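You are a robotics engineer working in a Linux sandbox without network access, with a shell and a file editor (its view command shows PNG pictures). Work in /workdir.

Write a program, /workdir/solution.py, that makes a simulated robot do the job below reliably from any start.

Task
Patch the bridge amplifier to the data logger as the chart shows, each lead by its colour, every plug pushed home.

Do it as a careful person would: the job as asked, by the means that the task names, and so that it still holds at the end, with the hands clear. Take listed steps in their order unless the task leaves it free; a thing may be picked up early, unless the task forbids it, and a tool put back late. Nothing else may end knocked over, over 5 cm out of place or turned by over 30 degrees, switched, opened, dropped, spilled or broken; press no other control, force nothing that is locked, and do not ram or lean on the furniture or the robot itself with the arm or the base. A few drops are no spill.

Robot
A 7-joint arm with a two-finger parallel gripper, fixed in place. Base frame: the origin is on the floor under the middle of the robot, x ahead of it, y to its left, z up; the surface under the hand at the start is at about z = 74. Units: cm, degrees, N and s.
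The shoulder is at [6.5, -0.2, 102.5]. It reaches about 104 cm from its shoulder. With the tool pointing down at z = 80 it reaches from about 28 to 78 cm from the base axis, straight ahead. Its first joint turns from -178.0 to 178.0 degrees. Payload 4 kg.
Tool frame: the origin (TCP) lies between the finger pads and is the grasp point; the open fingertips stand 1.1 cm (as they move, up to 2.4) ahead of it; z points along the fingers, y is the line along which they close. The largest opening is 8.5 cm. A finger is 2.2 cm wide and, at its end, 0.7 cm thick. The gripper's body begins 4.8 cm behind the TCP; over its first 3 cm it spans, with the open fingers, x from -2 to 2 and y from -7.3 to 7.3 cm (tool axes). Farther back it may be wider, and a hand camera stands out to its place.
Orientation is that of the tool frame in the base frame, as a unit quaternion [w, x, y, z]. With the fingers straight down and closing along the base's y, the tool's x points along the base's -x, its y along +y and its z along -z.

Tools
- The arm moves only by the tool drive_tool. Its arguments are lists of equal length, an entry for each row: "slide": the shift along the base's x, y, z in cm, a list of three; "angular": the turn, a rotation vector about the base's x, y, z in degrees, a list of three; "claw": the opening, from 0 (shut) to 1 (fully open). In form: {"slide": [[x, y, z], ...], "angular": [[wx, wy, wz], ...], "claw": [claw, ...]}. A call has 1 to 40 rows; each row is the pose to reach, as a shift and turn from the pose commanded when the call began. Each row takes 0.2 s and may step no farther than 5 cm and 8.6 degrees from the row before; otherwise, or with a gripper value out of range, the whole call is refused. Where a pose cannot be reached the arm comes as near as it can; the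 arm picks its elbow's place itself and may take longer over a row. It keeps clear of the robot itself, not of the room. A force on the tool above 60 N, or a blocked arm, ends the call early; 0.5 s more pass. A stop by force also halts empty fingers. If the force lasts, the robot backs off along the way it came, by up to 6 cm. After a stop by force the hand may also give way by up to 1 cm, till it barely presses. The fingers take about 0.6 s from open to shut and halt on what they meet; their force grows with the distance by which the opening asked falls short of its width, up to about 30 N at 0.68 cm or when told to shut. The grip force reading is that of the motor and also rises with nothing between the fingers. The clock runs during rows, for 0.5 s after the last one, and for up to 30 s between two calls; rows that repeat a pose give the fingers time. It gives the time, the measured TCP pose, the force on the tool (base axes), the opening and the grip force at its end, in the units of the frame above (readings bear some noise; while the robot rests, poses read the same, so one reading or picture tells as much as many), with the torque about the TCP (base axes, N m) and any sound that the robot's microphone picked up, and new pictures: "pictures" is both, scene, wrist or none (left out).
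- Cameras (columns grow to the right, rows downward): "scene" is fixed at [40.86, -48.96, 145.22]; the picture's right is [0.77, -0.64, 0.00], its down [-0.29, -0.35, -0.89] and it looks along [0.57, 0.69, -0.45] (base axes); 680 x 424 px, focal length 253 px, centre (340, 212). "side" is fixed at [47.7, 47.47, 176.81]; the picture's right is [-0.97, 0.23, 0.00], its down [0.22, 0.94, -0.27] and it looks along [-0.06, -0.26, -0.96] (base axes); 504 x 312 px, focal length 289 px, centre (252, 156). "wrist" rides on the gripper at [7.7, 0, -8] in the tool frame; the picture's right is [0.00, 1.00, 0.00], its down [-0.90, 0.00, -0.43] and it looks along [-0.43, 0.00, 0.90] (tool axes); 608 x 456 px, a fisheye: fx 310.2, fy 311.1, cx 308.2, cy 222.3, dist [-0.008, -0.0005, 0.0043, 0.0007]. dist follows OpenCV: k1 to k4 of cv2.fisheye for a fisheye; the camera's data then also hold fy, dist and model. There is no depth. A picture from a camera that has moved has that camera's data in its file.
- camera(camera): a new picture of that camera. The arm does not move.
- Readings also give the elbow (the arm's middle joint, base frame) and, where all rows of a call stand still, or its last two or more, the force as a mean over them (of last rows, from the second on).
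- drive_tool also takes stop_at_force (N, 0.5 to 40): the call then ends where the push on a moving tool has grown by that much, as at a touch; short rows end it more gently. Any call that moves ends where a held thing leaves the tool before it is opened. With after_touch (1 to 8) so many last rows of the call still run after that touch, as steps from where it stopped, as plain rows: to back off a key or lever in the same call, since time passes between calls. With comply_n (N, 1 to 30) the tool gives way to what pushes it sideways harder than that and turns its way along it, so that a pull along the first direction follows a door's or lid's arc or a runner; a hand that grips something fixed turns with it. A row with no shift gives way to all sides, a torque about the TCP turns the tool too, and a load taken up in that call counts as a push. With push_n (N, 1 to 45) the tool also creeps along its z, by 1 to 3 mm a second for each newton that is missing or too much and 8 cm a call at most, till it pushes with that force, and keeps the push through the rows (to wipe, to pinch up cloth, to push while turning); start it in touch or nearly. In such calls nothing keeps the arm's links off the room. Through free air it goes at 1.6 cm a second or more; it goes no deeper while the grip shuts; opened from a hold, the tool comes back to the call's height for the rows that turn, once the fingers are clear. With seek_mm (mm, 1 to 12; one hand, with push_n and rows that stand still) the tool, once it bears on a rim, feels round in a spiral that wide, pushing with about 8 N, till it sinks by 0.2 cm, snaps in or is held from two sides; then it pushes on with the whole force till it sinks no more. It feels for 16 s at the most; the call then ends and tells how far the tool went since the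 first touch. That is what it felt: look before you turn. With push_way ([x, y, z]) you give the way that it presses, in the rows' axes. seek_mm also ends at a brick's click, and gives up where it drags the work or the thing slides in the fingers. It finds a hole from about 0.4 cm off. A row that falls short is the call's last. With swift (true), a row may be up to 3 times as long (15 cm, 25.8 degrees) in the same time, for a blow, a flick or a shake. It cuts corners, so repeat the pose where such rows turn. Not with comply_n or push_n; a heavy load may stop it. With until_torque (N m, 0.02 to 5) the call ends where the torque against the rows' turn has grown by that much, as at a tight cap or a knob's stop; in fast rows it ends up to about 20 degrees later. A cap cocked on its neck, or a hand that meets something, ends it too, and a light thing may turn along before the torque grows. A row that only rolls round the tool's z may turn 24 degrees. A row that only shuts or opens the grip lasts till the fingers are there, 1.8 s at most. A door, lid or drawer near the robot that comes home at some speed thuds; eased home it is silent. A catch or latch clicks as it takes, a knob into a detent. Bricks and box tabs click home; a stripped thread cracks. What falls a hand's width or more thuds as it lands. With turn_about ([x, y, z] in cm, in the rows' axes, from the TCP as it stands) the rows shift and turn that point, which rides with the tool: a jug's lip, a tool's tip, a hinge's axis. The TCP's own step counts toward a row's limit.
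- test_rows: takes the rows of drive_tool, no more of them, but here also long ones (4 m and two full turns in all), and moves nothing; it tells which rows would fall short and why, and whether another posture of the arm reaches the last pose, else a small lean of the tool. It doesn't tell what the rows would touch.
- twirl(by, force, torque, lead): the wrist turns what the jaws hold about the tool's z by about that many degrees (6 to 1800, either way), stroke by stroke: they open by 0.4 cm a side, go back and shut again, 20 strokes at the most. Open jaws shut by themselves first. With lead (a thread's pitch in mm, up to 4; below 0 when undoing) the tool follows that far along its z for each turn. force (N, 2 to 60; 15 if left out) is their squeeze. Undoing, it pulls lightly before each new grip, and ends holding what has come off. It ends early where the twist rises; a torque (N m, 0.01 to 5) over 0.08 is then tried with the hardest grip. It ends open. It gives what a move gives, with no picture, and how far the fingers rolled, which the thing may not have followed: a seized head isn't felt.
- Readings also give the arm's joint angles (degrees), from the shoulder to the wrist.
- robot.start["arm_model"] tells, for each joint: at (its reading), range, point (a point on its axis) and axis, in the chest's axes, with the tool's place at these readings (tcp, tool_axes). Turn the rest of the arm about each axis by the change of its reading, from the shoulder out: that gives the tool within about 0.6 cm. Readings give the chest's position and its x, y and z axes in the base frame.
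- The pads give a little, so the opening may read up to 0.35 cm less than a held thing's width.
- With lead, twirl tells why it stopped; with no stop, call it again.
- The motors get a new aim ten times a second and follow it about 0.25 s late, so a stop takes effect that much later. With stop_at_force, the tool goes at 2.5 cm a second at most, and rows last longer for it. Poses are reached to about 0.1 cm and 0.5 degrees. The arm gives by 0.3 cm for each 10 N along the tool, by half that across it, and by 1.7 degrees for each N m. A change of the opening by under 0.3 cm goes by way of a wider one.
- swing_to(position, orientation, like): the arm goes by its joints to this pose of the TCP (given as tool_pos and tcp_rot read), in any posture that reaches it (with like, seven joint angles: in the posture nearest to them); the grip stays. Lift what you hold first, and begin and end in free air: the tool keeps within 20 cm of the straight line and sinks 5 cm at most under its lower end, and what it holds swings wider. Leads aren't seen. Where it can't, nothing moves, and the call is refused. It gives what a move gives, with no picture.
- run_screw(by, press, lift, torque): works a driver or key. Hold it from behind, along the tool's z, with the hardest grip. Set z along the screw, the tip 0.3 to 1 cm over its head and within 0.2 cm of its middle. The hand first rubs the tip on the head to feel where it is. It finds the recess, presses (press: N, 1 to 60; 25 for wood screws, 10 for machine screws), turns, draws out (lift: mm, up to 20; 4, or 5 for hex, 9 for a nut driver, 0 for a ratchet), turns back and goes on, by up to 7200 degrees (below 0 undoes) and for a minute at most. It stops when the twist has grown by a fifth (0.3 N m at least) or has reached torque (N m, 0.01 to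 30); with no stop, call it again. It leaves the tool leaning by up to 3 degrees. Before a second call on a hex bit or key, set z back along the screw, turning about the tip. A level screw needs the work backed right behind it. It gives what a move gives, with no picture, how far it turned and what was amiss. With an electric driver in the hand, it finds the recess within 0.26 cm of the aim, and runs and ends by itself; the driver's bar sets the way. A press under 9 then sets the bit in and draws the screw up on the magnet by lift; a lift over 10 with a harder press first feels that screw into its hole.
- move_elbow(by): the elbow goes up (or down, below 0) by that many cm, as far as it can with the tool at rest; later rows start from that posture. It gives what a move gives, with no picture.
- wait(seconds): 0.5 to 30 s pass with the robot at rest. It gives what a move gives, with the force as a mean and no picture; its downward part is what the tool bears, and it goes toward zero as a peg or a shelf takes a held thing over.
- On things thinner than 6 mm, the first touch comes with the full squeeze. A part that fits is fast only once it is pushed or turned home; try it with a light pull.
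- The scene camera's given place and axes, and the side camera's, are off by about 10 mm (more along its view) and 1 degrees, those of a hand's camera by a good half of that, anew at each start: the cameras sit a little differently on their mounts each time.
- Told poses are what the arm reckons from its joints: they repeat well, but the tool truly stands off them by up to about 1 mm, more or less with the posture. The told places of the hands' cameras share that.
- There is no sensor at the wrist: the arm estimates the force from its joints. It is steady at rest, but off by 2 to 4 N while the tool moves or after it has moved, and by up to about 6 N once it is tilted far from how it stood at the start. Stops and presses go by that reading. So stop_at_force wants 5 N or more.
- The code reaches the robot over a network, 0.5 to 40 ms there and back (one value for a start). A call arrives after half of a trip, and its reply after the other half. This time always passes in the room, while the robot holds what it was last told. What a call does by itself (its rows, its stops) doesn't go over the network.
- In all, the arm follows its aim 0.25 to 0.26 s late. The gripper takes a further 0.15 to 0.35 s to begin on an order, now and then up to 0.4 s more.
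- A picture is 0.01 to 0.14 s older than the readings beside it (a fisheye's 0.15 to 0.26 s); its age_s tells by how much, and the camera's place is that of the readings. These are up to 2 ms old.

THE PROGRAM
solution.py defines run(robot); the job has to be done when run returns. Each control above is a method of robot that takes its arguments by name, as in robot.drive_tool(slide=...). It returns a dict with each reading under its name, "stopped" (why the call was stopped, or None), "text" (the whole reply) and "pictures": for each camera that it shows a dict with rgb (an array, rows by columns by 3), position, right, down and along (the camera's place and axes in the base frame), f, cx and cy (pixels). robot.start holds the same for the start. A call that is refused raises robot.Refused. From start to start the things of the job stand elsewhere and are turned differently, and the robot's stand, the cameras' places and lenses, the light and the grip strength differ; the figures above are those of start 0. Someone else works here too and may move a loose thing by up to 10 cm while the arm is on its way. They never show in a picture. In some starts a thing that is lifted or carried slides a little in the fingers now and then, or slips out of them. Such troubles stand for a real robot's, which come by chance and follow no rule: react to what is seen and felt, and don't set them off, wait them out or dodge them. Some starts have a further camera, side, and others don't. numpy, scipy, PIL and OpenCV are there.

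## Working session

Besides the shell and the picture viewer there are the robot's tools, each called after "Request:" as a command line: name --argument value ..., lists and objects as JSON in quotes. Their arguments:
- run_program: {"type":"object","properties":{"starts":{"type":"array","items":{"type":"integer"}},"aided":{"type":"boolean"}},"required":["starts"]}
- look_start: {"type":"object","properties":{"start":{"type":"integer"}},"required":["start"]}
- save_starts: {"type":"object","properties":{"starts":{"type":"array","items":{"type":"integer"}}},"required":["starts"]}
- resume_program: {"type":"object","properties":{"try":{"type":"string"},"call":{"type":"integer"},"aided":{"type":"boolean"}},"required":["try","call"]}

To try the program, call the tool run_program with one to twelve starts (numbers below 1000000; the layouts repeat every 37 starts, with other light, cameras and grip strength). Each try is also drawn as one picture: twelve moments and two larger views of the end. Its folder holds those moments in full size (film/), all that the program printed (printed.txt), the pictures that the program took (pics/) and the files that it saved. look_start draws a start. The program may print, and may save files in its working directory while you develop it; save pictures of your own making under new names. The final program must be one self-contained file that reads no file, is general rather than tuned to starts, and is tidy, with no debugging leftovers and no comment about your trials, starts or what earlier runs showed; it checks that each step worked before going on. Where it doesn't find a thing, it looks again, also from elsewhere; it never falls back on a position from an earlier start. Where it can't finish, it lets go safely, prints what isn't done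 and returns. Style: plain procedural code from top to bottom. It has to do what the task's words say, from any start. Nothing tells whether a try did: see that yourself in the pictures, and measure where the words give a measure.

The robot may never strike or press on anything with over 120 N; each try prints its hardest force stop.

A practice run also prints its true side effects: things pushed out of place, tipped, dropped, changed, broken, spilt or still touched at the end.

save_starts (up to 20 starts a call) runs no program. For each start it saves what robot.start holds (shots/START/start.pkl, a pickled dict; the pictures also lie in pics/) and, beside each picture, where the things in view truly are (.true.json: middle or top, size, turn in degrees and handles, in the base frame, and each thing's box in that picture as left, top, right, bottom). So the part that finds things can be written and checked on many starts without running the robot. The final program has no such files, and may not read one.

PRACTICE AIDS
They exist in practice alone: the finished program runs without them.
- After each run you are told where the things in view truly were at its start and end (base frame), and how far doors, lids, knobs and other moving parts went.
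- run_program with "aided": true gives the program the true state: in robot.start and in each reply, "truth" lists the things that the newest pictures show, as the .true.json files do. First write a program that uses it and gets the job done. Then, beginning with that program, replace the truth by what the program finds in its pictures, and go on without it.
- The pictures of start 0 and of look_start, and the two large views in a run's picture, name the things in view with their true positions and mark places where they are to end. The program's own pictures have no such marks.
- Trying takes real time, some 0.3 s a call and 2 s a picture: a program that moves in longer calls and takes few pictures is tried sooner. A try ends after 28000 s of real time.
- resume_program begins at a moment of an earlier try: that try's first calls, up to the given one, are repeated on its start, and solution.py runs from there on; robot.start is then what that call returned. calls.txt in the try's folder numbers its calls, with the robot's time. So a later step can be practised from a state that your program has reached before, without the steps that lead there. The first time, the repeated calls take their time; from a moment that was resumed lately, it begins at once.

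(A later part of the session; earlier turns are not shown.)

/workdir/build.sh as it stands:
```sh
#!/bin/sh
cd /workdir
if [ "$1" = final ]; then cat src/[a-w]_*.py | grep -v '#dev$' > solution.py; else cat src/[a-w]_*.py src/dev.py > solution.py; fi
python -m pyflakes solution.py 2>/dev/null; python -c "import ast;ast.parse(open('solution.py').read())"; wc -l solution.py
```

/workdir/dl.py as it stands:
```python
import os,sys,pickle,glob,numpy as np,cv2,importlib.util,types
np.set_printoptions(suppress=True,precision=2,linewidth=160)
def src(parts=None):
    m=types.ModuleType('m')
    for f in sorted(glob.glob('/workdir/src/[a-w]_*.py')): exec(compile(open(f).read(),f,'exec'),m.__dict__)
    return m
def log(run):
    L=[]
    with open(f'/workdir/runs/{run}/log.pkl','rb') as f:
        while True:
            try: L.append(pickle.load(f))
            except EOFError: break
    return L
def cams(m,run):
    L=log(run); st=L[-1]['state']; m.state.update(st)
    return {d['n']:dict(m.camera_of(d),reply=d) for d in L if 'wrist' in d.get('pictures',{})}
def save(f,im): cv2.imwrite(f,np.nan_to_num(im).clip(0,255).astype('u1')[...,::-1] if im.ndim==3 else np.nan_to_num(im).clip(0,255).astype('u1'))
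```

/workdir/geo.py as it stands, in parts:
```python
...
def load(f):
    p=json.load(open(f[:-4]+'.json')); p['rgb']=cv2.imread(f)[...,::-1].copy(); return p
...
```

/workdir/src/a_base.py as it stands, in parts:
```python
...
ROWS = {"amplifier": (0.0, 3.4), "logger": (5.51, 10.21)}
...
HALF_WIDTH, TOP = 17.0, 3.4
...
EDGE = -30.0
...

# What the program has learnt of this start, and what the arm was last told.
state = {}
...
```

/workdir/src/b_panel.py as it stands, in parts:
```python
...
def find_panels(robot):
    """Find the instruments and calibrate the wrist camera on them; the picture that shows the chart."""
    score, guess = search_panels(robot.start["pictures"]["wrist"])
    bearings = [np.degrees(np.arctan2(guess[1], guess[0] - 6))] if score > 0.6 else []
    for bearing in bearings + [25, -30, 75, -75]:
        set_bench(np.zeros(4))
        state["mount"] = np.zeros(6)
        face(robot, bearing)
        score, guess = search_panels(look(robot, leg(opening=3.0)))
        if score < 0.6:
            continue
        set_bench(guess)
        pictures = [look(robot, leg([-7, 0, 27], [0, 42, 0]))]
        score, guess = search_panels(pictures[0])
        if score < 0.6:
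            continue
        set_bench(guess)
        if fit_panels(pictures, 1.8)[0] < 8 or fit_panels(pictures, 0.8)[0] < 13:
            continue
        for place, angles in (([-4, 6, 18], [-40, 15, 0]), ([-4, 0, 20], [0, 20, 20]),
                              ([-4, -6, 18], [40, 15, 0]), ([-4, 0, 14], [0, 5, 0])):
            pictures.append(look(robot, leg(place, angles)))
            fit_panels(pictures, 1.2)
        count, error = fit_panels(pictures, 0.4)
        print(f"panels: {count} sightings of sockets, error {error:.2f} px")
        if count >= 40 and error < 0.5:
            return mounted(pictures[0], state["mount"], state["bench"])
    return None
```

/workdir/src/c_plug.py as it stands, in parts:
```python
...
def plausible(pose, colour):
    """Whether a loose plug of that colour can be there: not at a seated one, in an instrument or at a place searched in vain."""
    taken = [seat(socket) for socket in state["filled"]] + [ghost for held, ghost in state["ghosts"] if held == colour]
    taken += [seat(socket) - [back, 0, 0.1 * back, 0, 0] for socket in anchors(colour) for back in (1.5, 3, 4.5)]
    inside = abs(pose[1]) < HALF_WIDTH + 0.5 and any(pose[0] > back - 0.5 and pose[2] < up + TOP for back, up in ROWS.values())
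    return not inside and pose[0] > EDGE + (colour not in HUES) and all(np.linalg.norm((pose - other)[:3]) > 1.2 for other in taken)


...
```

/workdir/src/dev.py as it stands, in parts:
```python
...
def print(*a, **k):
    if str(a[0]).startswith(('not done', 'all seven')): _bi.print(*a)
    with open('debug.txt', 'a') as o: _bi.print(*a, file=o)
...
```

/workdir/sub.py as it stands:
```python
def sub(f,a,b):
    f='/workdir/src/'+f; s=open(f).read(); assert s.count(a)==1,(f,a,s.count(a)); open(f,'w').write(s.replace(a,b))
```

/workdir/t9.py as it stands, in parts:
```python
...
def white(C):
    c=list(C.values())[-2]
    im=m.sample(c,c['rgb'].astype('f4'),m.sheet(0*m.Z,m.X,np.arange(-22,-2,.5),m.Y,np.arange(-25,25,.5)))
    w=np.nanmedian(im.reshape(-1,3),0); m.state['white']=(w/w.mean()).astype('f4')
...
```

```bash
cd /workdir && cat src/f_job.py; cat src/dev.py
```

```text
# ---------------------------------------------------------------- the job

def study_chart(robot, panels):
    """Read the chart, from further places if need be."""
    for place, lean in (([-2, 0, 38], 47), ([-4, 0, 40], 50), ([-2, 4, 37], 45), ([-2, -4, 37], 45)):
        chart = read_chart(look(robot, leg(place, [0, lean, 0], FULL_OPENING)), panels)
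        if chart:
            print("chart:", ", ".join(f"{colour} {a[1] + 1} to {b[1] + 1}" for colour, (a, b) in chart.items()))
            return chart
    return None


def balance_white(cams):
    """Take the grey mat as the pictures' white."""
    mat = sheet(0 * Z, X, np.arange(-20, -3, 0.5), Y, np.arange(-25, 25, 0.5))
    white = np.nanmedian([sample(cam, cam["rgb"].astype(np.float32), mat) for cam in cams], (0, 1, 2))
    state["white"] = np.float32(white / white.mean())


def empty_sockets(colour):
    return [socket for socket in state["chart"][colour] if socket not in state["filled"]]


def inspect(robot):
    """Look at the panels from several sides: strike off sockets that have lost their plugs, reseat those that stand out."""
    state["heard"].discard("pop")
    rise(robot)
    cams = [look(robot, leg([-6, y, 20], [0, 20, 0], FULL_OPENING)) for y in (-12, -4, 4, 12)]
    for socket, colour in list(state["filled"].items()):
        pose, score = max((fit_plug([cam], colour, seat(socket), [0]) for cam in cams), key=lambda fit: fit[1])
        empty = sum(measure_socket(cam, socket, 0.3) is not None for cam in cams)
        print("    socket", socket, colour, empty, round(score, 2), round(pose[0] - seat(socket)[0], 2))  #dev
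        if empty and score < 0.7:
            del state["filled"][socket]
        elif score > 0.7 and pose[0] < seat(socket)[0] - 0.6:
            replug(robot, colour, socket)


def survey(robot):
    """Look over the whole mat and note where the loose plugs lie."""
    side = 1 if state["place"][1] > 0 else -1
    cams = state["survey"] = [view(robot, x, y * side, 26) for x, y in ((-18, 14), (-27, 0), (-18, -14))]
    if "white" not in state:
        balance_white(cams)
    state["plugs"] = {colour: loose_plugs(cams, colour) for colour in COLOURS if empty_sockets(colour)}


def search(robot, colour):
    """Look for a lead's missing plugs from further places and at further heights."""
    found = state["plugs"][colour]
    near = found[0][1] if found else SOCKETS[state["chart"][colour][0]][1]
    for y in sorted((0, 22, -22), key=lambda y: abs(y - near))[:1 if found else 3]:
        cams = [view(robot, x, y + dy, 23) for x, dy in ((-10, 8), (-24, 0), (-10, -8))]
        for level in (RADIUS,) if found else (RADIUS, 4.0, 7.5):
            found = max(found, loose_plugs(cams, colour, level), key=len)
            if len(found) == len(empty_sockets(colour)):
                return found
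    state["ghosts"] = [ghost for ghost in state["ghosts"] if ghost[0] != colour]
    return found


def astray(colour):
    """The plugs to move before that lead is begun: others that lie where its loop will stand, and any near the edge."""
    return [(other, pose) for other, poses in state["plugs"].items() for pose in poses
            if state["cleared"][other] < 4 and (pose[0] < EDGE + 7 or other != colour and in_loop(colour, pose))]


def pair_up(colour):
    """A loose lead's plugs in the order of use, and where the second must be laid first, if it must.

    A lead's bend springs shut, so the second plug follows the first into the apron unless it lies well out to its own side.
    """
    y, plugs = SOCKETS[state["chart"][colour][0]][1], state["plugs"][colour]
    if len(plugs) == 1:
        return plugs[0], plugs[0], [LANE, plugs[0][1] + 8 * np.sign(y - plugs[0][1])]
    left = np.sign(np.cross(heading(plugs[0][3]) + heading(plugs[1][3]), plugs[1][:3] - plugs[0][:3])[2])
    ways = []
    for first, second, side in ((*plugs, left), (*plugs[::-1], -left)):
        out = side * (second[1] - y)
        crowded = under_others(colour, [-7, y + 12 * side])
        short = (15.5 if crowded else 8 if abs(y + 8 * side) > 20 else 12) - out
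        ready = short < 0 and apart(first, second) > 3 and abs(first[3]) < 75
        ways.append((short, first, second, None if ready else [LANE, y + side * max(18, out + 5)]))
    return min(ways, key=lambda way: way[0])[1:]


def next_lead(covered):
    """A lead that is half done; else one that lies on top and near the middle, and needs few moves."""
    def cost(colour):
        total = 0.5 * state["setbacks"][colour] + 3 * covered[colour]
        if anchors(colour):
            return total - 6
        if not state["plugs"][colour]:
            return total + 2
        overhang = ("amplifier", state["chart"][colour][1][1]) not in state["filled"]
        return (total + 0.3 * overhang + 0.6 * len({other for other, _ in astray(colour)})
                + 0.8 * (pair_up(colour)[2] is not None) + 0.05 * min(abs(pose[1]) for pose in state["plugs"][colour]))

    print("    order", {c: (round(cost(c), 1), round(covered[c], 1)) for c in covered})  #dev
    return min(covered, key=cost)


def shift_plug(robot, colour, pose, socket=None, wish=None):
    """Move a loose lead's plug; if it has proved hard to take, draw it out by the lead's other plug instead."""
    for twin in state["plugs"][colour]:
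        if len(failed_ways(pose)) >= max(3, len(failed_ways(twin)) + 1):
            print("    note twin")  #dev
            return move_plug(robot, colour, twin, wish=[LANE, twin[1] + 7 * np.sign(twin[1] - pose[1])])
    return move_plug(robot, colour, pose, socket, wish)


def begin_lead(robot, colour, covered):
    """Make room for a loose lead, spread it, or plug it into the amplifier, whichever is due; whether that worked."""
    for other, pose in sorted(astray(colour), key=lambda stray: covered[stray[0]] - 0.01 * stray[1][0])[:1]:
        state["cleared"][other] += 1
        print("clear", other, pose.round(1))  #dev
        return shift_plug(robot, other, pose, wish=drawn_back(pose))
    first, second, wish = pair_up(colour)
    if wish is not None and state["spread"][colour] < 3:
        state["spread"][colour] += 1
        print("job", colour, "S", [p.round(1) for p in (second, first)])  #dev
        return shift_plug(robot, colour, second, wish=wish)
    print("job", colour, empty_sockets(colour)[0], [p.round(1) for p in (first, second)])  #dev
    return shift_plug(robot, colour, first, empty_sockets(colour)[0])


def finish_lead(robot, colour):
    """Plug in a lead's loose end, or tow it out if it cannot be found or taken; whether it went in."""
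    plugs = state["plugs"][colour]
    print("job", colour, empty_sockets(colour)[0], [p.round(1) for p in plugs])  #dev
    if plugs and len(failed_ways(plugs[0])) < 3 and state["attempts"][colour] < 4:
        state["attempts"][colour] += 1
        return move_plug(robot, colour, plugs[0], empty_sockets(colour)[0])
    state["attempts"][colour], state["failed"] = 0, []
    replug(robot, colour, anchors(colour)[0], towing=True)
    return False


def patch(robot):
    """Work step by step, each from a fresh look, until a look at the panels finds every plug in place."""
    for _ in range(75):
        if "pop" in state["heard"] or len(state["filled"]) == len(SOCKETS):
            inspect(robot)
        if len(state["filled"]) == len(SOCKETS) or state["tows"] > 9:
            return
        survey(robot)
        covered = covering(state["survey"], list(state["plugs"]))
        colour = next_lead(covered)
        if len(state["plugs"][colour]) < len(empty_sockets(colour)):
            state["plugs"][colour] = search(robot, colour)
            print("    note search%d" % len(state["plugs"][colour]))  #dev
        if anchors(colour):
            state["setbacks"][colour] += not finish_lead(robot, colour)
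        elif state["plugs"][colour]:
            state["setbacks"][colour] += not begin_lead(robot, colour, covered)
        elif state["setbacks"][colour] > 12:
            return
        else:
            state["setbacks"][colour] += 4


def run(robot):
    state.clear()
    state.update(reply=robot.start, mount=np.zeros(6), opening=FULL_OPENING, filled={}, failed=[], ghosts=[], heard=set(), tows=0)
    state.update({tally: dict.fromkeys(COLOURS, 0) for tally in ("setbacks", "attempts", "cleared", "spread")})
    state["raw"] = ()  #dev
    set_bench(np.zeros(4))
    panels = find_panels(robot)
    if panels is None:
        print("not done: the amplifier and the logger were not found")
        return
    state["chart"] = study_chart(robot, panels)
    if state["chart"] is None:
        print("not done: the chart could not be read")
        return
    try:
        patch(robot)
    except robot.Refused as refusal:
        print("a move was refused:", refusal)
        let_go(robot)
    rise(robot)
    settle(robot, leg([-12, 0, 26], [0, 10, 0], FULL_OPENING))
    missing = [f"{colour} in {row} socket {k + 1}" for colour in COLOURS for row, k in empty_sockets(colour)]
    print("not done: " + ", ".join(missing) if missing else "all seven leads are patched")


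import pickle as _pk, time as _tm
import builtins as _bi
np.set_printoptions(suppress=True, legacy='1.25', linewidth=200)
def print(*a, **k):
    if str(a[0]).startswith(('not done', 'all seven')): _bi.print(*a)
    with open('debug.txt', 'a') as o: _bi.print(*a, file=o)
def _short(r):
    p, t = tool_pose(r); F = bench_axes(state['bench']).inv().apply(r.get('mean force', r['wrist_force']))
    e = t * [1, -1, 1]
    extra = [s[:60] for s in r['text'].split('\n') if s.split(':')[0] not in ('time_s','tool_pos','tcp_rot','wrist_force','wrist_torque','grip_width','finger_force','joint angles','elbow','chest position','chest axes','mean force',"joints allow a turn about the tool's z of")]
    return 't %.1f pos %.2f %.2f %.2f ang %.1f %.1f %.1f F %.1f %.1f %.1f w %.2f g %.0f q %s %s' % (r['time_s'], *p, e[0], -e[1], e[2], *F, r['grip_width'], r['finger_force'], ' '.join('%.0f' % q for q in r['joint angles']), extra or '')
_CAP = 800
class _Spy:
    def __init__(s, robot): s.r = robot; s.start = robot.start; s.Refused = robot.Refused; s.n = 0
    def __getattr__(s, name):
        f = getattr(s.r, name)
        def g(**kw):
            if s.n > _CAP: raise RuntimeError('cap')
            t = _tm.time(); r = f(**kw); s.n += 1
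            if 'tool_pos' in r:
                print('  #%d %s %s%.1fs' % (s.n, name[:5], 'P ' if r.get('pictures') else '', _tm.time() - t), _short(r), flush=True)
                d = {k: v for k, v in r.items()}
                d['n'] = s.n; d['state'] = {k: v for k, v in state.items() if k not in ('reply', 'raw', 'survey')}; d['state']['filled'] = dict(state['filled']); d['state']['heard'] = set(); d['kw'] = kw
                with open('log.pkl', 'ab') as o: _pk.dump(d, o)
            return r
        return g
_run = run
def run(robot):
    try: _run(_Spy(robot))
    finally: _pk.dump({k: v for k, v in state.items() if k not in ('reply', 'survey')}, open('state.pkl', 'wb'))
```

```bash
cd /workdir && ls runs | tail -15; ls runs/$(ls runs | tail -1); cat evb.sh; cat ev.py; cat mont.py
```

```text
020_start90
020_start92
021_start89
022_start114
022_start118
022_start119
022_start120
022_start121
022_start122
022_start124
022_start126
022_start128
022_start131
022_start136
022_start138
calls.txt
debug.txt
film
film.png
log.pkl
pics
printed.txt
solution.py
state.pkl
#!/bin/bash
# evb.sh PREFIX: the unusual events of a batch
for r in $(ls runs | grep ^$1); do python ev.py $r | grep -v "^#[089] " | grep "==\|POP\|THUD\|LEFT\|FORCE\|REACH\|BLOCK\|gone\|refused\|twin\|tow\| m[0-9]\| H\|empty\|blocked\|search\|done\|all seven\|True"; done; grep -h "chart:" runs/$1*/debug.txt | sort | uniq -c
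import sys,re,glob
# compact event list of a run: ev.py RUN [from [to]]
def events(r):
    n=0; out=["#0 start"]
    for s in open(f'/workdir/runs/{r}/debug.txt'):
        s=s.rstrip()
        if s.startswith('  #'):
            n=int(s.split()[0][1:]); ex=s[s.index(' ['):] if ' [' in s else ''
            for k,t in (('pop','POP'),('left the tool','LEFT'),('out of reach','REACH'),('passed its limit','FORCE'),('thud','THUD'),('blocked','BLOCK')):
                if k in ex: out[-1]+=f' {t}#{n}'
        elif s.startswith(('job','clear')):
            w=s.replace("('amplifier', ",'A').replace("('logger', ",'L').replace('array','').replace('np.int64(','')
            P=[np.array(x.replace(',',' ').split(),float) for x in re.findall(r'\[([-\d., ]+)\]',w)]
            out.append(f'#{n} '+' '.join(w.split()[:3 if s[0]=="j" else 2]).rstrip(')')+' '+' '.join('(%.0f,%.0f%s,%.0f)'%(p[0],p[1],',z%.1f'%p[2] if p[2]>.8 else '',p[3]) for p in P))
        elif s.startswith('    grips'):
            g=re.search(r'\(\(([-\d.]+), ([-\d]+)\), ([\d.]+), ([\d.]+)',s)
            out[-1]+=' g:NONE' if not g else ' g' if float(g[4])<.05 else f' g{g[1]}/{g[2]}:{g[4]}'
        elif s.startswith('    held'):
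            w=s.split(); out[-1]+=' h' if float(w[1])>.75 and abs(float(w[2])-1.4)<.08 else f' H{w[1]}/{w[2]}'
        elif s.startswith('    push'): out[-1]+=' SNAP' if 'snap' in s else ' m'+s.split('depth ')[1].split()[0]
        elif s.startswith('    socket'):
            if not out[-1].split()[1].startswith('insp'): out.append(f'#{n} inspect')
            if re.search(r'\) \w+ [1-9] ',s): out[-1]+=' '+re.sub(r"[(',)]",'',' '.join(s.split()[1:4]))
        elif s.startswith('    note'):
            w=s[9:]
            if not (w[0]=='a' and w[-1]!='?' and -.05<float(w[1:])<.7): out[-1]+=' '+w
        elif s.startswith(('not done','all seven','panels','chart')): out.append(f'#{n} '+s[:110])
    return out
import numpy as np
if __name__=='__main__':
    a=int(sys.argv[2]) if len(sys.argv)>2 else 0; b=int(sys.argv[3]) if len(sys.argv)>3 else 9999
    for r in sys.argv[1].split(','):
        print('==',r)
        print('\n'.join(e for e in events(r) if a<=int(e.split()[0][1:])<=b))
import sys,cv2,numpy as np
# mont.py out cols scale files...
out=sys.argv[1]; cols=int(sys.argv[2]); s=float(sys.argv[3])
ims=[]
for f in sys.argv[4:]:
    a=cv2.imread(f); a=cv2.resize(a,None,fx=s,fy=s,interpolation=cv2.INTER_AREA if s<1 else cv2.INTER_CUBIC)
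    cv2.putText(a,'/'.join(f.split('/')[-3:])[-40:],(4,14),0,0.45,(0,255,255),1); ims.append(a)
h=max(a.shape[0] for a in ims); w=max(a.shape[1] for a in ims)
rows=(len(ims)+cols-1)//cols
M=np.zeros((rows*h,cols*w,3),np.uint8)
for i,a in enumerate(ims): M[i//cols*h:i//cols*h+a.shape[0],i%cols*w:i%cols*w+a.shape[1]]=a
cv2.imwrite(out,M)
```

```bash
cd /workdir && ls runs/022_start114/film runs/022_start114/pics | head -30; ls runs/022_start114/pics | tail -8; cat runs/022_start114/printed.txt; python -c "
import cv2
print(cv2.imread('runs/022_start114/film.png').shape)"; ./evb.sh 022
```

```text
runs/022_start114/film:
00_0s.png
01_25s.png
02_67s.png
03_100s.png
04_150s.png
05_189s.png
06_278s.png
07_350s.png
08_497s.png
09_623s.png
10_819s.png
11_882s.png

runs/022_start114/pics:
000_scene.json
000_scene.png
000_side.json
000_side.png
000_wrist.json
000_wrist.png
004_wrist.json
004_wrist.png
006_wrist.json
006_wrist.png
007_wrist.json
007_wrist.png
009_wrist.json
009_wrist.png
010_wrist.json
379_wrist.json
379_wrist.png
380_wrist.json
380_wrist.png
381_wrist.json
381_wrist.png
382_wrist.json
382_wrist.png
all seven leads are patched
(1000, 1280, 3)
== 022_start114
#296 job white A4 (-15,-21,10) (-12,-27,2) g h H0.69/1.41 SNAP
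#333 all seven leads are patched
== 022_start118
#349 all seven leads are patched
== 022_start119
#234 job white L6 (-11,-21,-67) g-0.2/0:0.25 h a1.15 H0.69/1.4 search1
#255 job white L6 (-0,13,z9.7,-163) gone
#261 job white L6 (-5,-14,-9) g-7.0/0:1.59 drag [-16. -16.   2.] False search1
#330 all seven leads are patched
== 022_start120
#236 job blue L4 (-12,24,76) g0.5/0:0.4 a-0.25 a-0.20 a-0.20 h h m0.68 SNAP
#296 all seven leads are patched
== 022_start121
#257 job white A4 (-10,-29,11) (-15,-30,-163) g h H0.75/1.4 SNAP
#356 all seven leads are patched
== 022_start122
#314 all seven leads are patched
== 022_start124
#388 all seven leads are patched
== 022_start126
#198 job black S (-4,-14,z1.1,-92) (-11,8,98) g:NONE refused
#204 job black S (-4,-14,z1.1,-91) (-11,8,98) twin g-0.2/0:1.72 a1.15?
#252 job black L5 (-8,12,31) g-2.8/0:2.37 refused
#258 job black L5 (-8,12,31) POP#263 tow [-15. -28.   0.] h SNAP
#292 job white A4 (-7,-28,-14) (-9,-32,-11) g h h SNAP search1
#312 job white L6 (-0,13,z9.6,-172) gone search1
#321 job white L6 (1,-16,z6.8,-78) gone search1
#330 job white L6 (1,16,z6.8,173) gone search1
#339 job white L6 (-1,11,z10.1,95) gone search1
#348 job white L6 (1,15,z7.3,80) POP#353 tow [-13. -22.   0.] h SNAP
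#418 all seven leads are patched
== 022_start128
#79 clear red (-26,4,-1) g2.8/0:2.37 refused
#85 clear red (-26,4,-1) twin g-4.0/0:2.21 refused
#106 clear red (-26,4,-1) g2.8/0:2.2 refused
#112 clear red (-26,4,-1) twin g4.2/-24:2.27 refused
#118 job red S (-28,6,-180) (-26,4,-1) g4.2/-24:2.24 refused
#392 all seven leads are patched
== 022_start131
#27 job orange A5 (-15,5,-4) (-15,9,-8) g H0.73/1.4
#111 job yellow L1 (-14,18,76) g-4.0/0:0.76 H0/0.65
#226 job white L6 (-14,-24,z1.2,-90) g-2.8/0:0.52 a-0.10 h a0.75 H0.5/1.4
#403 all seven leads are patched
== 022_start136
#320 all seven leads are patched
== 022_start138
#343 all seven leads are patched
     12 chart: red 1 to 3, green 2 to 1, blue 3 to 5, yellow 4 to 2, white 5 to 7, orange 6 to 4, black 7 to 6
```

View /workdir/runs/022_start128/film.png

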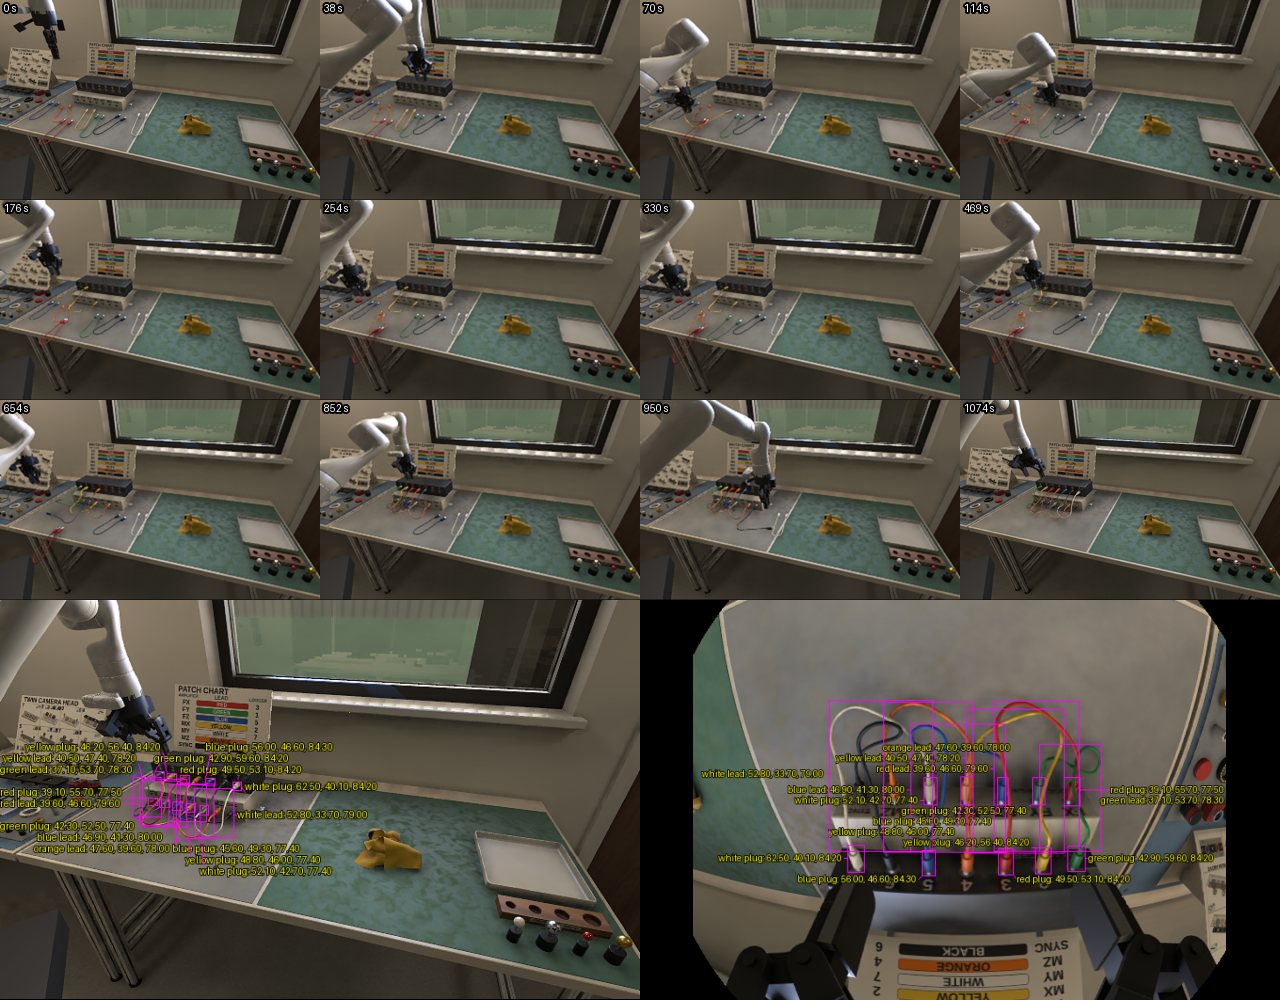

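```bash
cd /workdir && cat > ends.py <<'E'
# ends.py PREFIX: rectified-free crops of the last inspection pictures of a batch -> v/ends.png
import sys,glob,cv2,numpy as np
rs=sorted(glob.glob(f'runs/{sys.argv[1]}_start*'))
T=[]
for r in rs:
    p=sorted(glob.glob(r+'/pics/*_wrist.png'))
    a=cv2.imread(p[-2])[::-1,::-1]
    a=a[60:330,110:520]
    a=np.uint8(255*(a/ max(np.percentile(a,99.5),1)).clip(0,1)**0.75)
    a=cv2.resize(a,None,fx=1.25,fy=1.25,interpolation=cv2.INTER_CUBIC)
    cv2.putText(a,r.split('_')[-1],(4,16),0,0.6,(0,255,255),2); T.append(a)
while len(T)%3: T.append(0*T[0])
cv2.imwrite('v/ends.png',np.vstack([np.hstack(T[i:i+3]) for i in range(0,len(T),3)]))
E
python ends.py 022
```

```text
(no output)
```

View /workdir/v/ends.png

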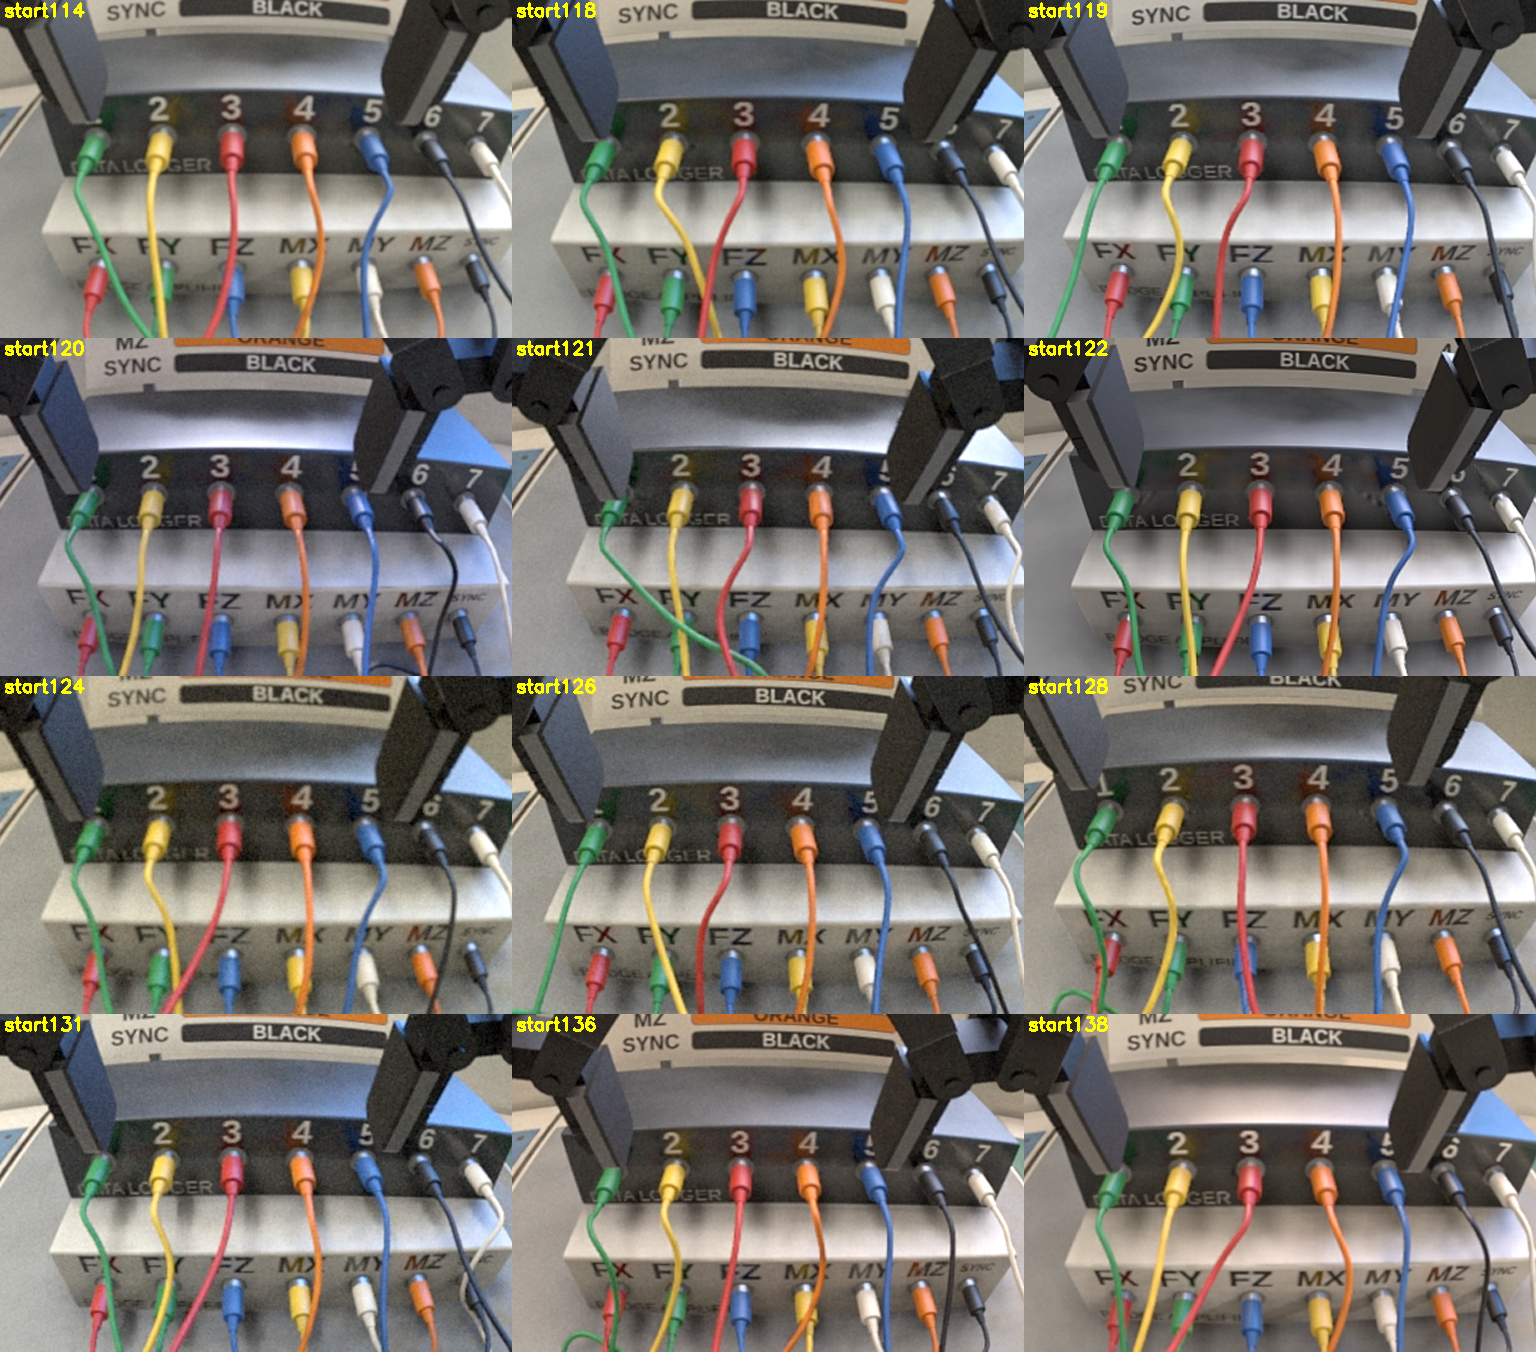

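```bash
cd /workdir && python ev.py 022_start128; cat sv.py | head -30; python sv.py 022_start128 79,124,160
```

```text
== 022_start128
#0 start
#8 panels: 60 sightings of sockets, error 0.12 px
#9 chart: red 1 to 3, green 2 to 1, blue 3 to 5, yellow 4 to 2, white 5 to 7, orange 6 to 4, black 7 to 6
#12 job yellow S (-7,3,15) (-6,-1,15) g a-0.15
#29 job yellow A3 (-8,4,-18) (-16,21,49) g h h SNAP
#46 job yellow L1 (-15,19,90) g1.5/0:0.69 a0.05? h h SNAP
#64 clear orange (-5,17,32) g
#79 clear red (-26,4,-1) g2.8/0:2.37 refused
#85 clear red (-26,4,-1) twin g-4.0/0:2.21 refused
#91 clear green (-10,-10,6) g
#106 clear red (-26,4,-1) g2.8/0:2.2 refused
#112 clear red (-26,4,-1) twin g4.2/-24:2.27 refused
#118 job red S (-28,6,-180) (-26,4,-1) g4.2/-24:2.24 refused
#124 job green A1 (-13,-3,1) (-15,-10,-9) g h h SNAP
#141 job green L0 (-15,-3,-72) g1.5/0:0.43 h h SNAP
#159 job orange A5 (-15,12,30) (-13,16,24) g-0.2/0:0.09 h h SNAP
#176 job orange L3 (-17,5,90) g-2.8/0:0.49 h h SNAP
#194 job blue A2 (-5,26,2) (-5,31,2) g h h SNAP
#211 job blue L4 (-6,16,36) g-10.0/0:1.54 drag [-17.  13.   2.] False
#224 job blue L4 (-15,22,83) g1.5/0:0.4 h h SNAP
#242 job red S (-26,4,-2) (-27,6,-18) g4.2/0:1.92 a-1.15?
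#258 job red A0 (-30,11,75) (-18,-3,1) g h h SNAP
#275 job red L2 (-11,-2,-65) g-11.5/0:1.5 drag [-20.   8.   2.] False
#288 job red L2 (-17,-4,-88) g-2.8/0:0.52 h h SNAP
#306 job black S (-8,-22,-25) (-7,-17,-25) g
#321 job black A6 (-8,-18,-6) (-16,-29,-48) g h h SNAP
#338 job black L5 (-15,-29,-75) g h h SNAP
#355 job white A4 (-2,-29,7) (-2,-34,6) g h h SNAP
#372 job white L6 (-19,-23,-93) g-1.6/0:0.29 h a0.05? h SNAP
#391 inspect
#392 all seven leads are patched
from dl import *
m=src()
# sv.py RUN n1,n2,... : plan views of the surveys that end at or just before these calls
r=sys.argv[1]; C=cams(m,r)
hi=lambda n:n in C and abs(C[n]['reply']['tool_pos'][2]-100)<.4
S=[n for n in C if hi(n) and hi(n-1) and hi(n-2) and abs(C[n-1]['place'][1])<3]
if sys.argv[2].startswith('all'): sel=S[int(sys.argv[3]):int(sys.argv[4])]
else: sel=[max(k for k in S if k<=int(n)) for n in sys.argv[2].split(',')]
out=[]; cell=.14
P=m.sheet(.7*m.Z,-m.Y,np.arange(-36,36,cell),-m.X,np.arange(-10,35,cell))
for n in sel:
    im=np.zeros(P.shape,'f4')
    for c in (C[n-2],C[n],C[n-1]):
        v=m.sample(c,c['rgb'].astype('f4'),P,0.0)*110/np.median(c['rgb'][:200]); k=P[...,1]*c['place'][1]>0 if abs(c['place'][1])>3 else P[...,0]<-24
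        im[k]=v[k]
    im=im.clip(0,255).astype('u1'); cv2.putText(im,str(n),(4,18),0,.6,(255,255,0))
    for x in (0,-10,-20,-30): cv2.line(im,(0,int((10-x)/cell)),(8,int((10-x)/cell)),(255,255,0))
    out.append(im)
n=min(3,len(out))
while len(out)%n: out.append(out[0]*0)
save(os.environ.get('O','v/a.png'),np.vstack([np.hstack(out[i:i+n]) for i in range(0,len(out),n)]))
```

View /workdir/v/a.png

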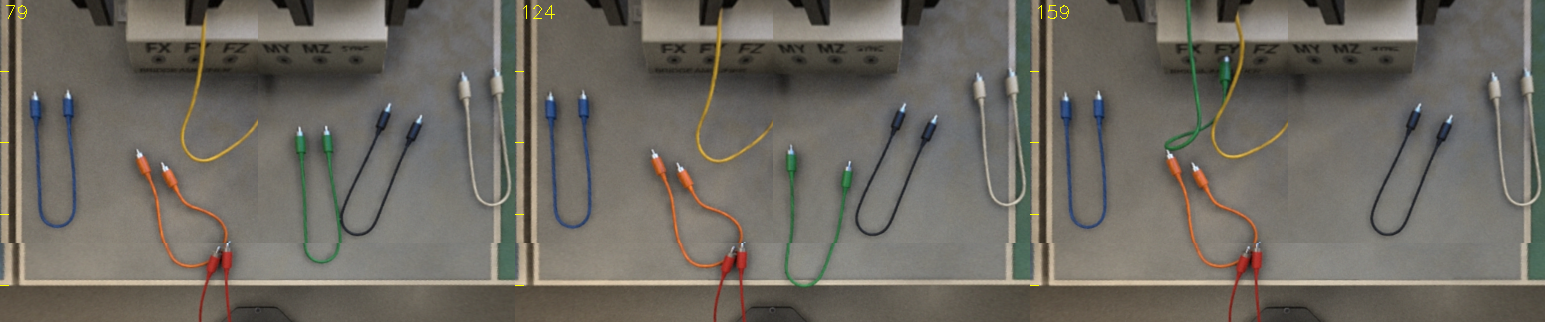

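```bash
cd /workdir && python sv.py 022_start128 12,29,46,64,79,242
```

```text
(no output)
```

View /workdir/v/a.png

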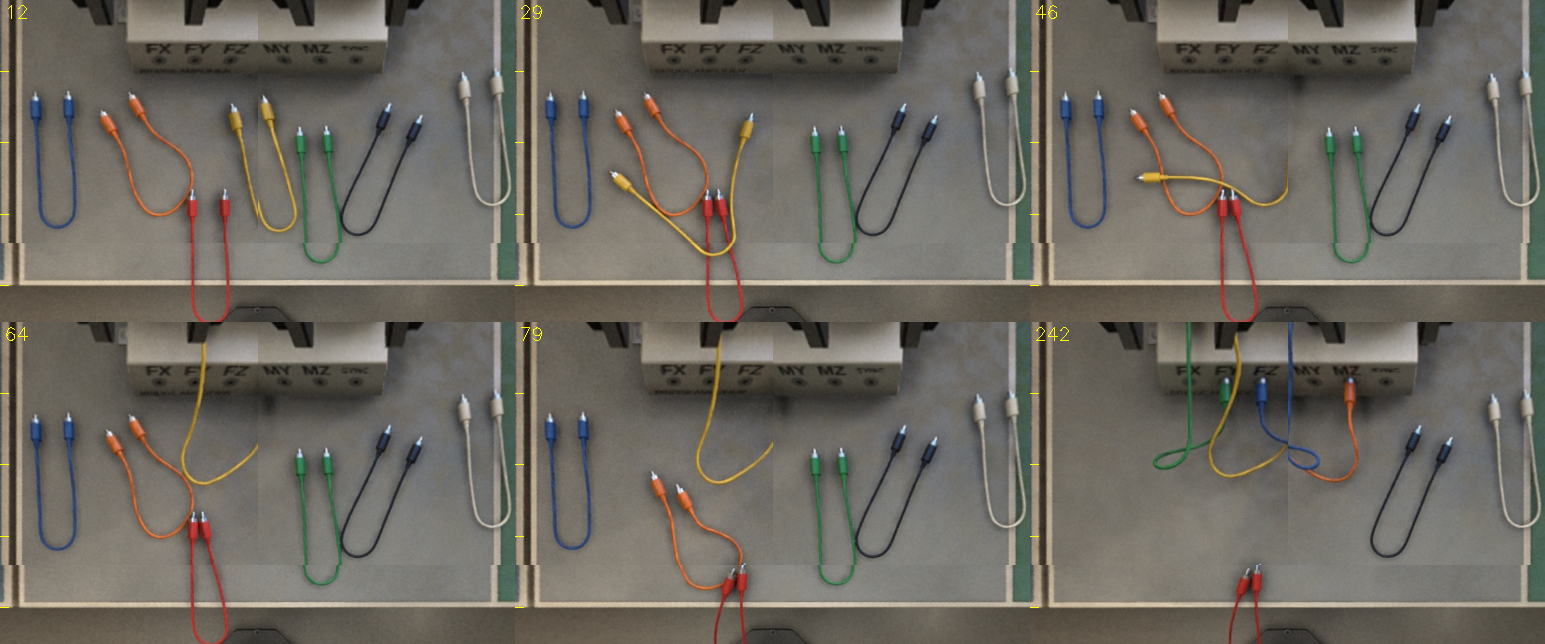

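```bash
cd /workdir && cat > t51.py <<'E'
import pickle,glob,numpy as np,sys
for r in sorted(glob.glob('runs/0[12][0-9]_start*')):
    if r.split('/')[1][:3] not in ('013','014','020','022'): continue
    try: f=open(r+'/log.pkl','rb')
    except: continue
    first=None; far={}
    prev=None
    while True:
        try: d=pickle.load(f)
        except EOFError: break
        s=d['state']
        if 'plugs' not in s or len(s['plugs'])==0: continue
        if first is None: first={c:[int(round(p[0])) for p in P] for c,P in s['plugs'].items()}
        for c,P in s['plugs'].items():
            if c in s['filled'].values() or len(P)<2: continue
            m=max(p[0] for p in P)
            if m<-17.6: far.setdefault(c,[]).append((d['n'],round(m),round(min(p[0] for p in P))))
    print(r[5:], {c:v for c,v in (first or {}).items() if v and min(v)<-13}, {c:(v[0],min(v,key=lambda t:t[1])) for c,v in far.items()})
E
time python t51.py
```

```text
013_start21 {'red': [-14, -15], 'black': [-14, -14]} {}
013_start22 {'orange': [-14, -13]} {}
013_start40 {} {}
013_start56 {'red': [-16, -15], 'white': [-12, -16]} {}
014_start23 {'blue': [-20, -18], 'white': [-19, -19]} {'blue': ((13, -18, -20), (13, -18, -20)), 'white': ((13, -19, -19), (13, -19, -19))}
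014_start24 {'yellow': [-14, -13]} {}
014_start26 {'yellow': [-13, -14]} {'blue': ((349, -18, -19), (349, -18, -19))}
014_start30 {'red': [-13, -15], 'green': [-15, -14], 'white': [-18, -16]} {}
014_start33 {'orange': [-15, -14], 'white': [-9, -22]} {}
014_start38 {'black': [-17, -17]} {}
014_start41 {'green': [-15, -14], 'white': [-14, -11]} {}
014_start43 {} {}
014_start49 {'red': [-15, -13]} {}
014_start65 {'red': [-15, -14], 'black': [-20, -20]} {'black': ((13, -20, -20), (13, -20, -20)), 'red': ((138, -18, -18), (185, -19, -21))}
020_start70 {'orange': [-15, -14]} {}
020_start74 {'green': [-14, -13], 'black': [-14, -13]} {}
020_start75 {'black': [-17, -17]} {}
020_start76 {'green': [-15, -13], 'blue': [-15, -13]} {}
020_start79 {'orange': [-14, -14], 'blue': [-16, -17]} {}
020_start86 {'red': [-13, -15]} {}
020_start88 {'green': [-12, -14]} {}
020_start89 {'green': [-11, -14]} {'yellow': ((112, -22, -24), (112, -22, -24))}
020_start90 {} {}
020_start92 {'black': [-14, -12]} {}
022_start114 {} {}
022_start118 {'green': [-16, -16], 'blue': [-14, -12]} {}
022_start119 {'orange': [-14, -14]} {}
022_start120 {'green': [-14, -13]} {}
022_start121 {'red': [-18, -18]} {'red': ((13, -18, -18), (13, -18, -18))}
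022_start122 {'orange': [-14, -14], 'black': [-15, -15]} {}
022_start124 {'red': [-14, -14]} {}
022_start126 {'green': [-11, -14]} {}
022_start128 {'red': [-19, -19]} {'red': ((13, -19, -19), (80, -26, -27))}
022_start131 {'orange': [-15, -15], 'green': [-13, -14], 'black': [-14, -14]} {}
022_start136 {'black': [-15, -13]} {}
022_start138 {'orange': [-15, -14], 'green': [-14, -14]} {'orange': ((28, -20, -21), (28, -20, -21))}
real	0m4.801s
user	0m1.040s
sys	0m3.110s
```

```bash
cd /workdir && cp -r src old/src6 && cat sub.py && python - <<'E'
from sub import sub
sub('c_plug.py','''    """Whether a loose plug of that colour can be there: not at a seated one, in an instrument or at a place searched in vain."""
''','''    """Whether a loose plug of that colour can be there.

    It is not at a seated one, in an instrument or at a place searched in vain; the amplifier's bright edges do not count as white.
    """
''')
sub('c_plug.py','''    inside = abs(pose[1]) < HALF_WIDTH + 0.5 and any(pose[0] > back - 0.5 and pose[2] < up + TOP for back, up in ROWS.values())
    return not inside and pose[0] > EDGE''','''    inside = any(pose[0] > back - 0.5 and pose[2] < up + TOP for back, up in ROWS.values())
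    if abs(pose[1]) < HALF_WIDTH + 0.5 and (inside or colour == "white" and pose[0] > -1.5):
        return False
    return pose[0] > EDGE''')
sub('b_panel.py','''error {error:.2f} px")''','''error {error:.2f} px")  #dev''')
sub('a_base.py','''# What the program has learnt of this start, and''','''# What the program has found out so far, and''')
E
diff -r old/src6 src; ./build.sh
```

```text
def sub(f,a,b):
    f='/workdir/src/'+f; s=open(f).read(); assert s.count(a)==1,(f,a,s.count(a)); open(f,'w').write(s.replace(a,b))
diff -r old/src6/a_base.py src/a_base.py
29c29
< # What the program has learnt of this start, and what the arm was last told.
---
> # What the program has found out so far, and what the arm was last told.
diff -r old/src6/b_panel.py src/b_panel.py
96c96
<         print(f"panels: {count} sightings of sockets, error {error:.2f} px")
---
>         print(f"panels: {count} sightings of sockets, error {error:.2f} px")  #dev
diff -r old/src6/c_plug.py src/c_plug.py
207c207,210
<     """Whether a loose plug of that colour can be there: not at a seated one, in an instrument or at a place searched in vain."""
---
>     """Whether a loose plug of that colour can be there.
> 
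>     It is not at a seated one, in an instrument or at a place searched in vain; the amplifier's bright edges do not count as white.
>     """
210,211c213,216
<     inside = abs(pose[1]) < HALF_WIDTH + 0.5 and any(pose[0] > back - 0.5 and pose[2] < up + TOP for back, up in ROWS.values())
<     return not inside and pose[0] > EDGE + (colour not in HUES) and all(np.linalg.norm((pose - other)[:3]) > 1.2 for other in taken)
---
>     inside = any(pose[0] > back - 0.5 and pose[2] < up + TOP for back, up in ROWS.values())
>     if abs(pose[1]) < HALF_WIDTH + 0.5 and (inside or colour == "white" and pose[0] > -1.5):
>         return False
>     return pose[0] > EDGE + (colour not in HUES) and all(np.linalg.norm((pose - other)[:3]) > 1.2 for other in taken)
1330 solution.py
```

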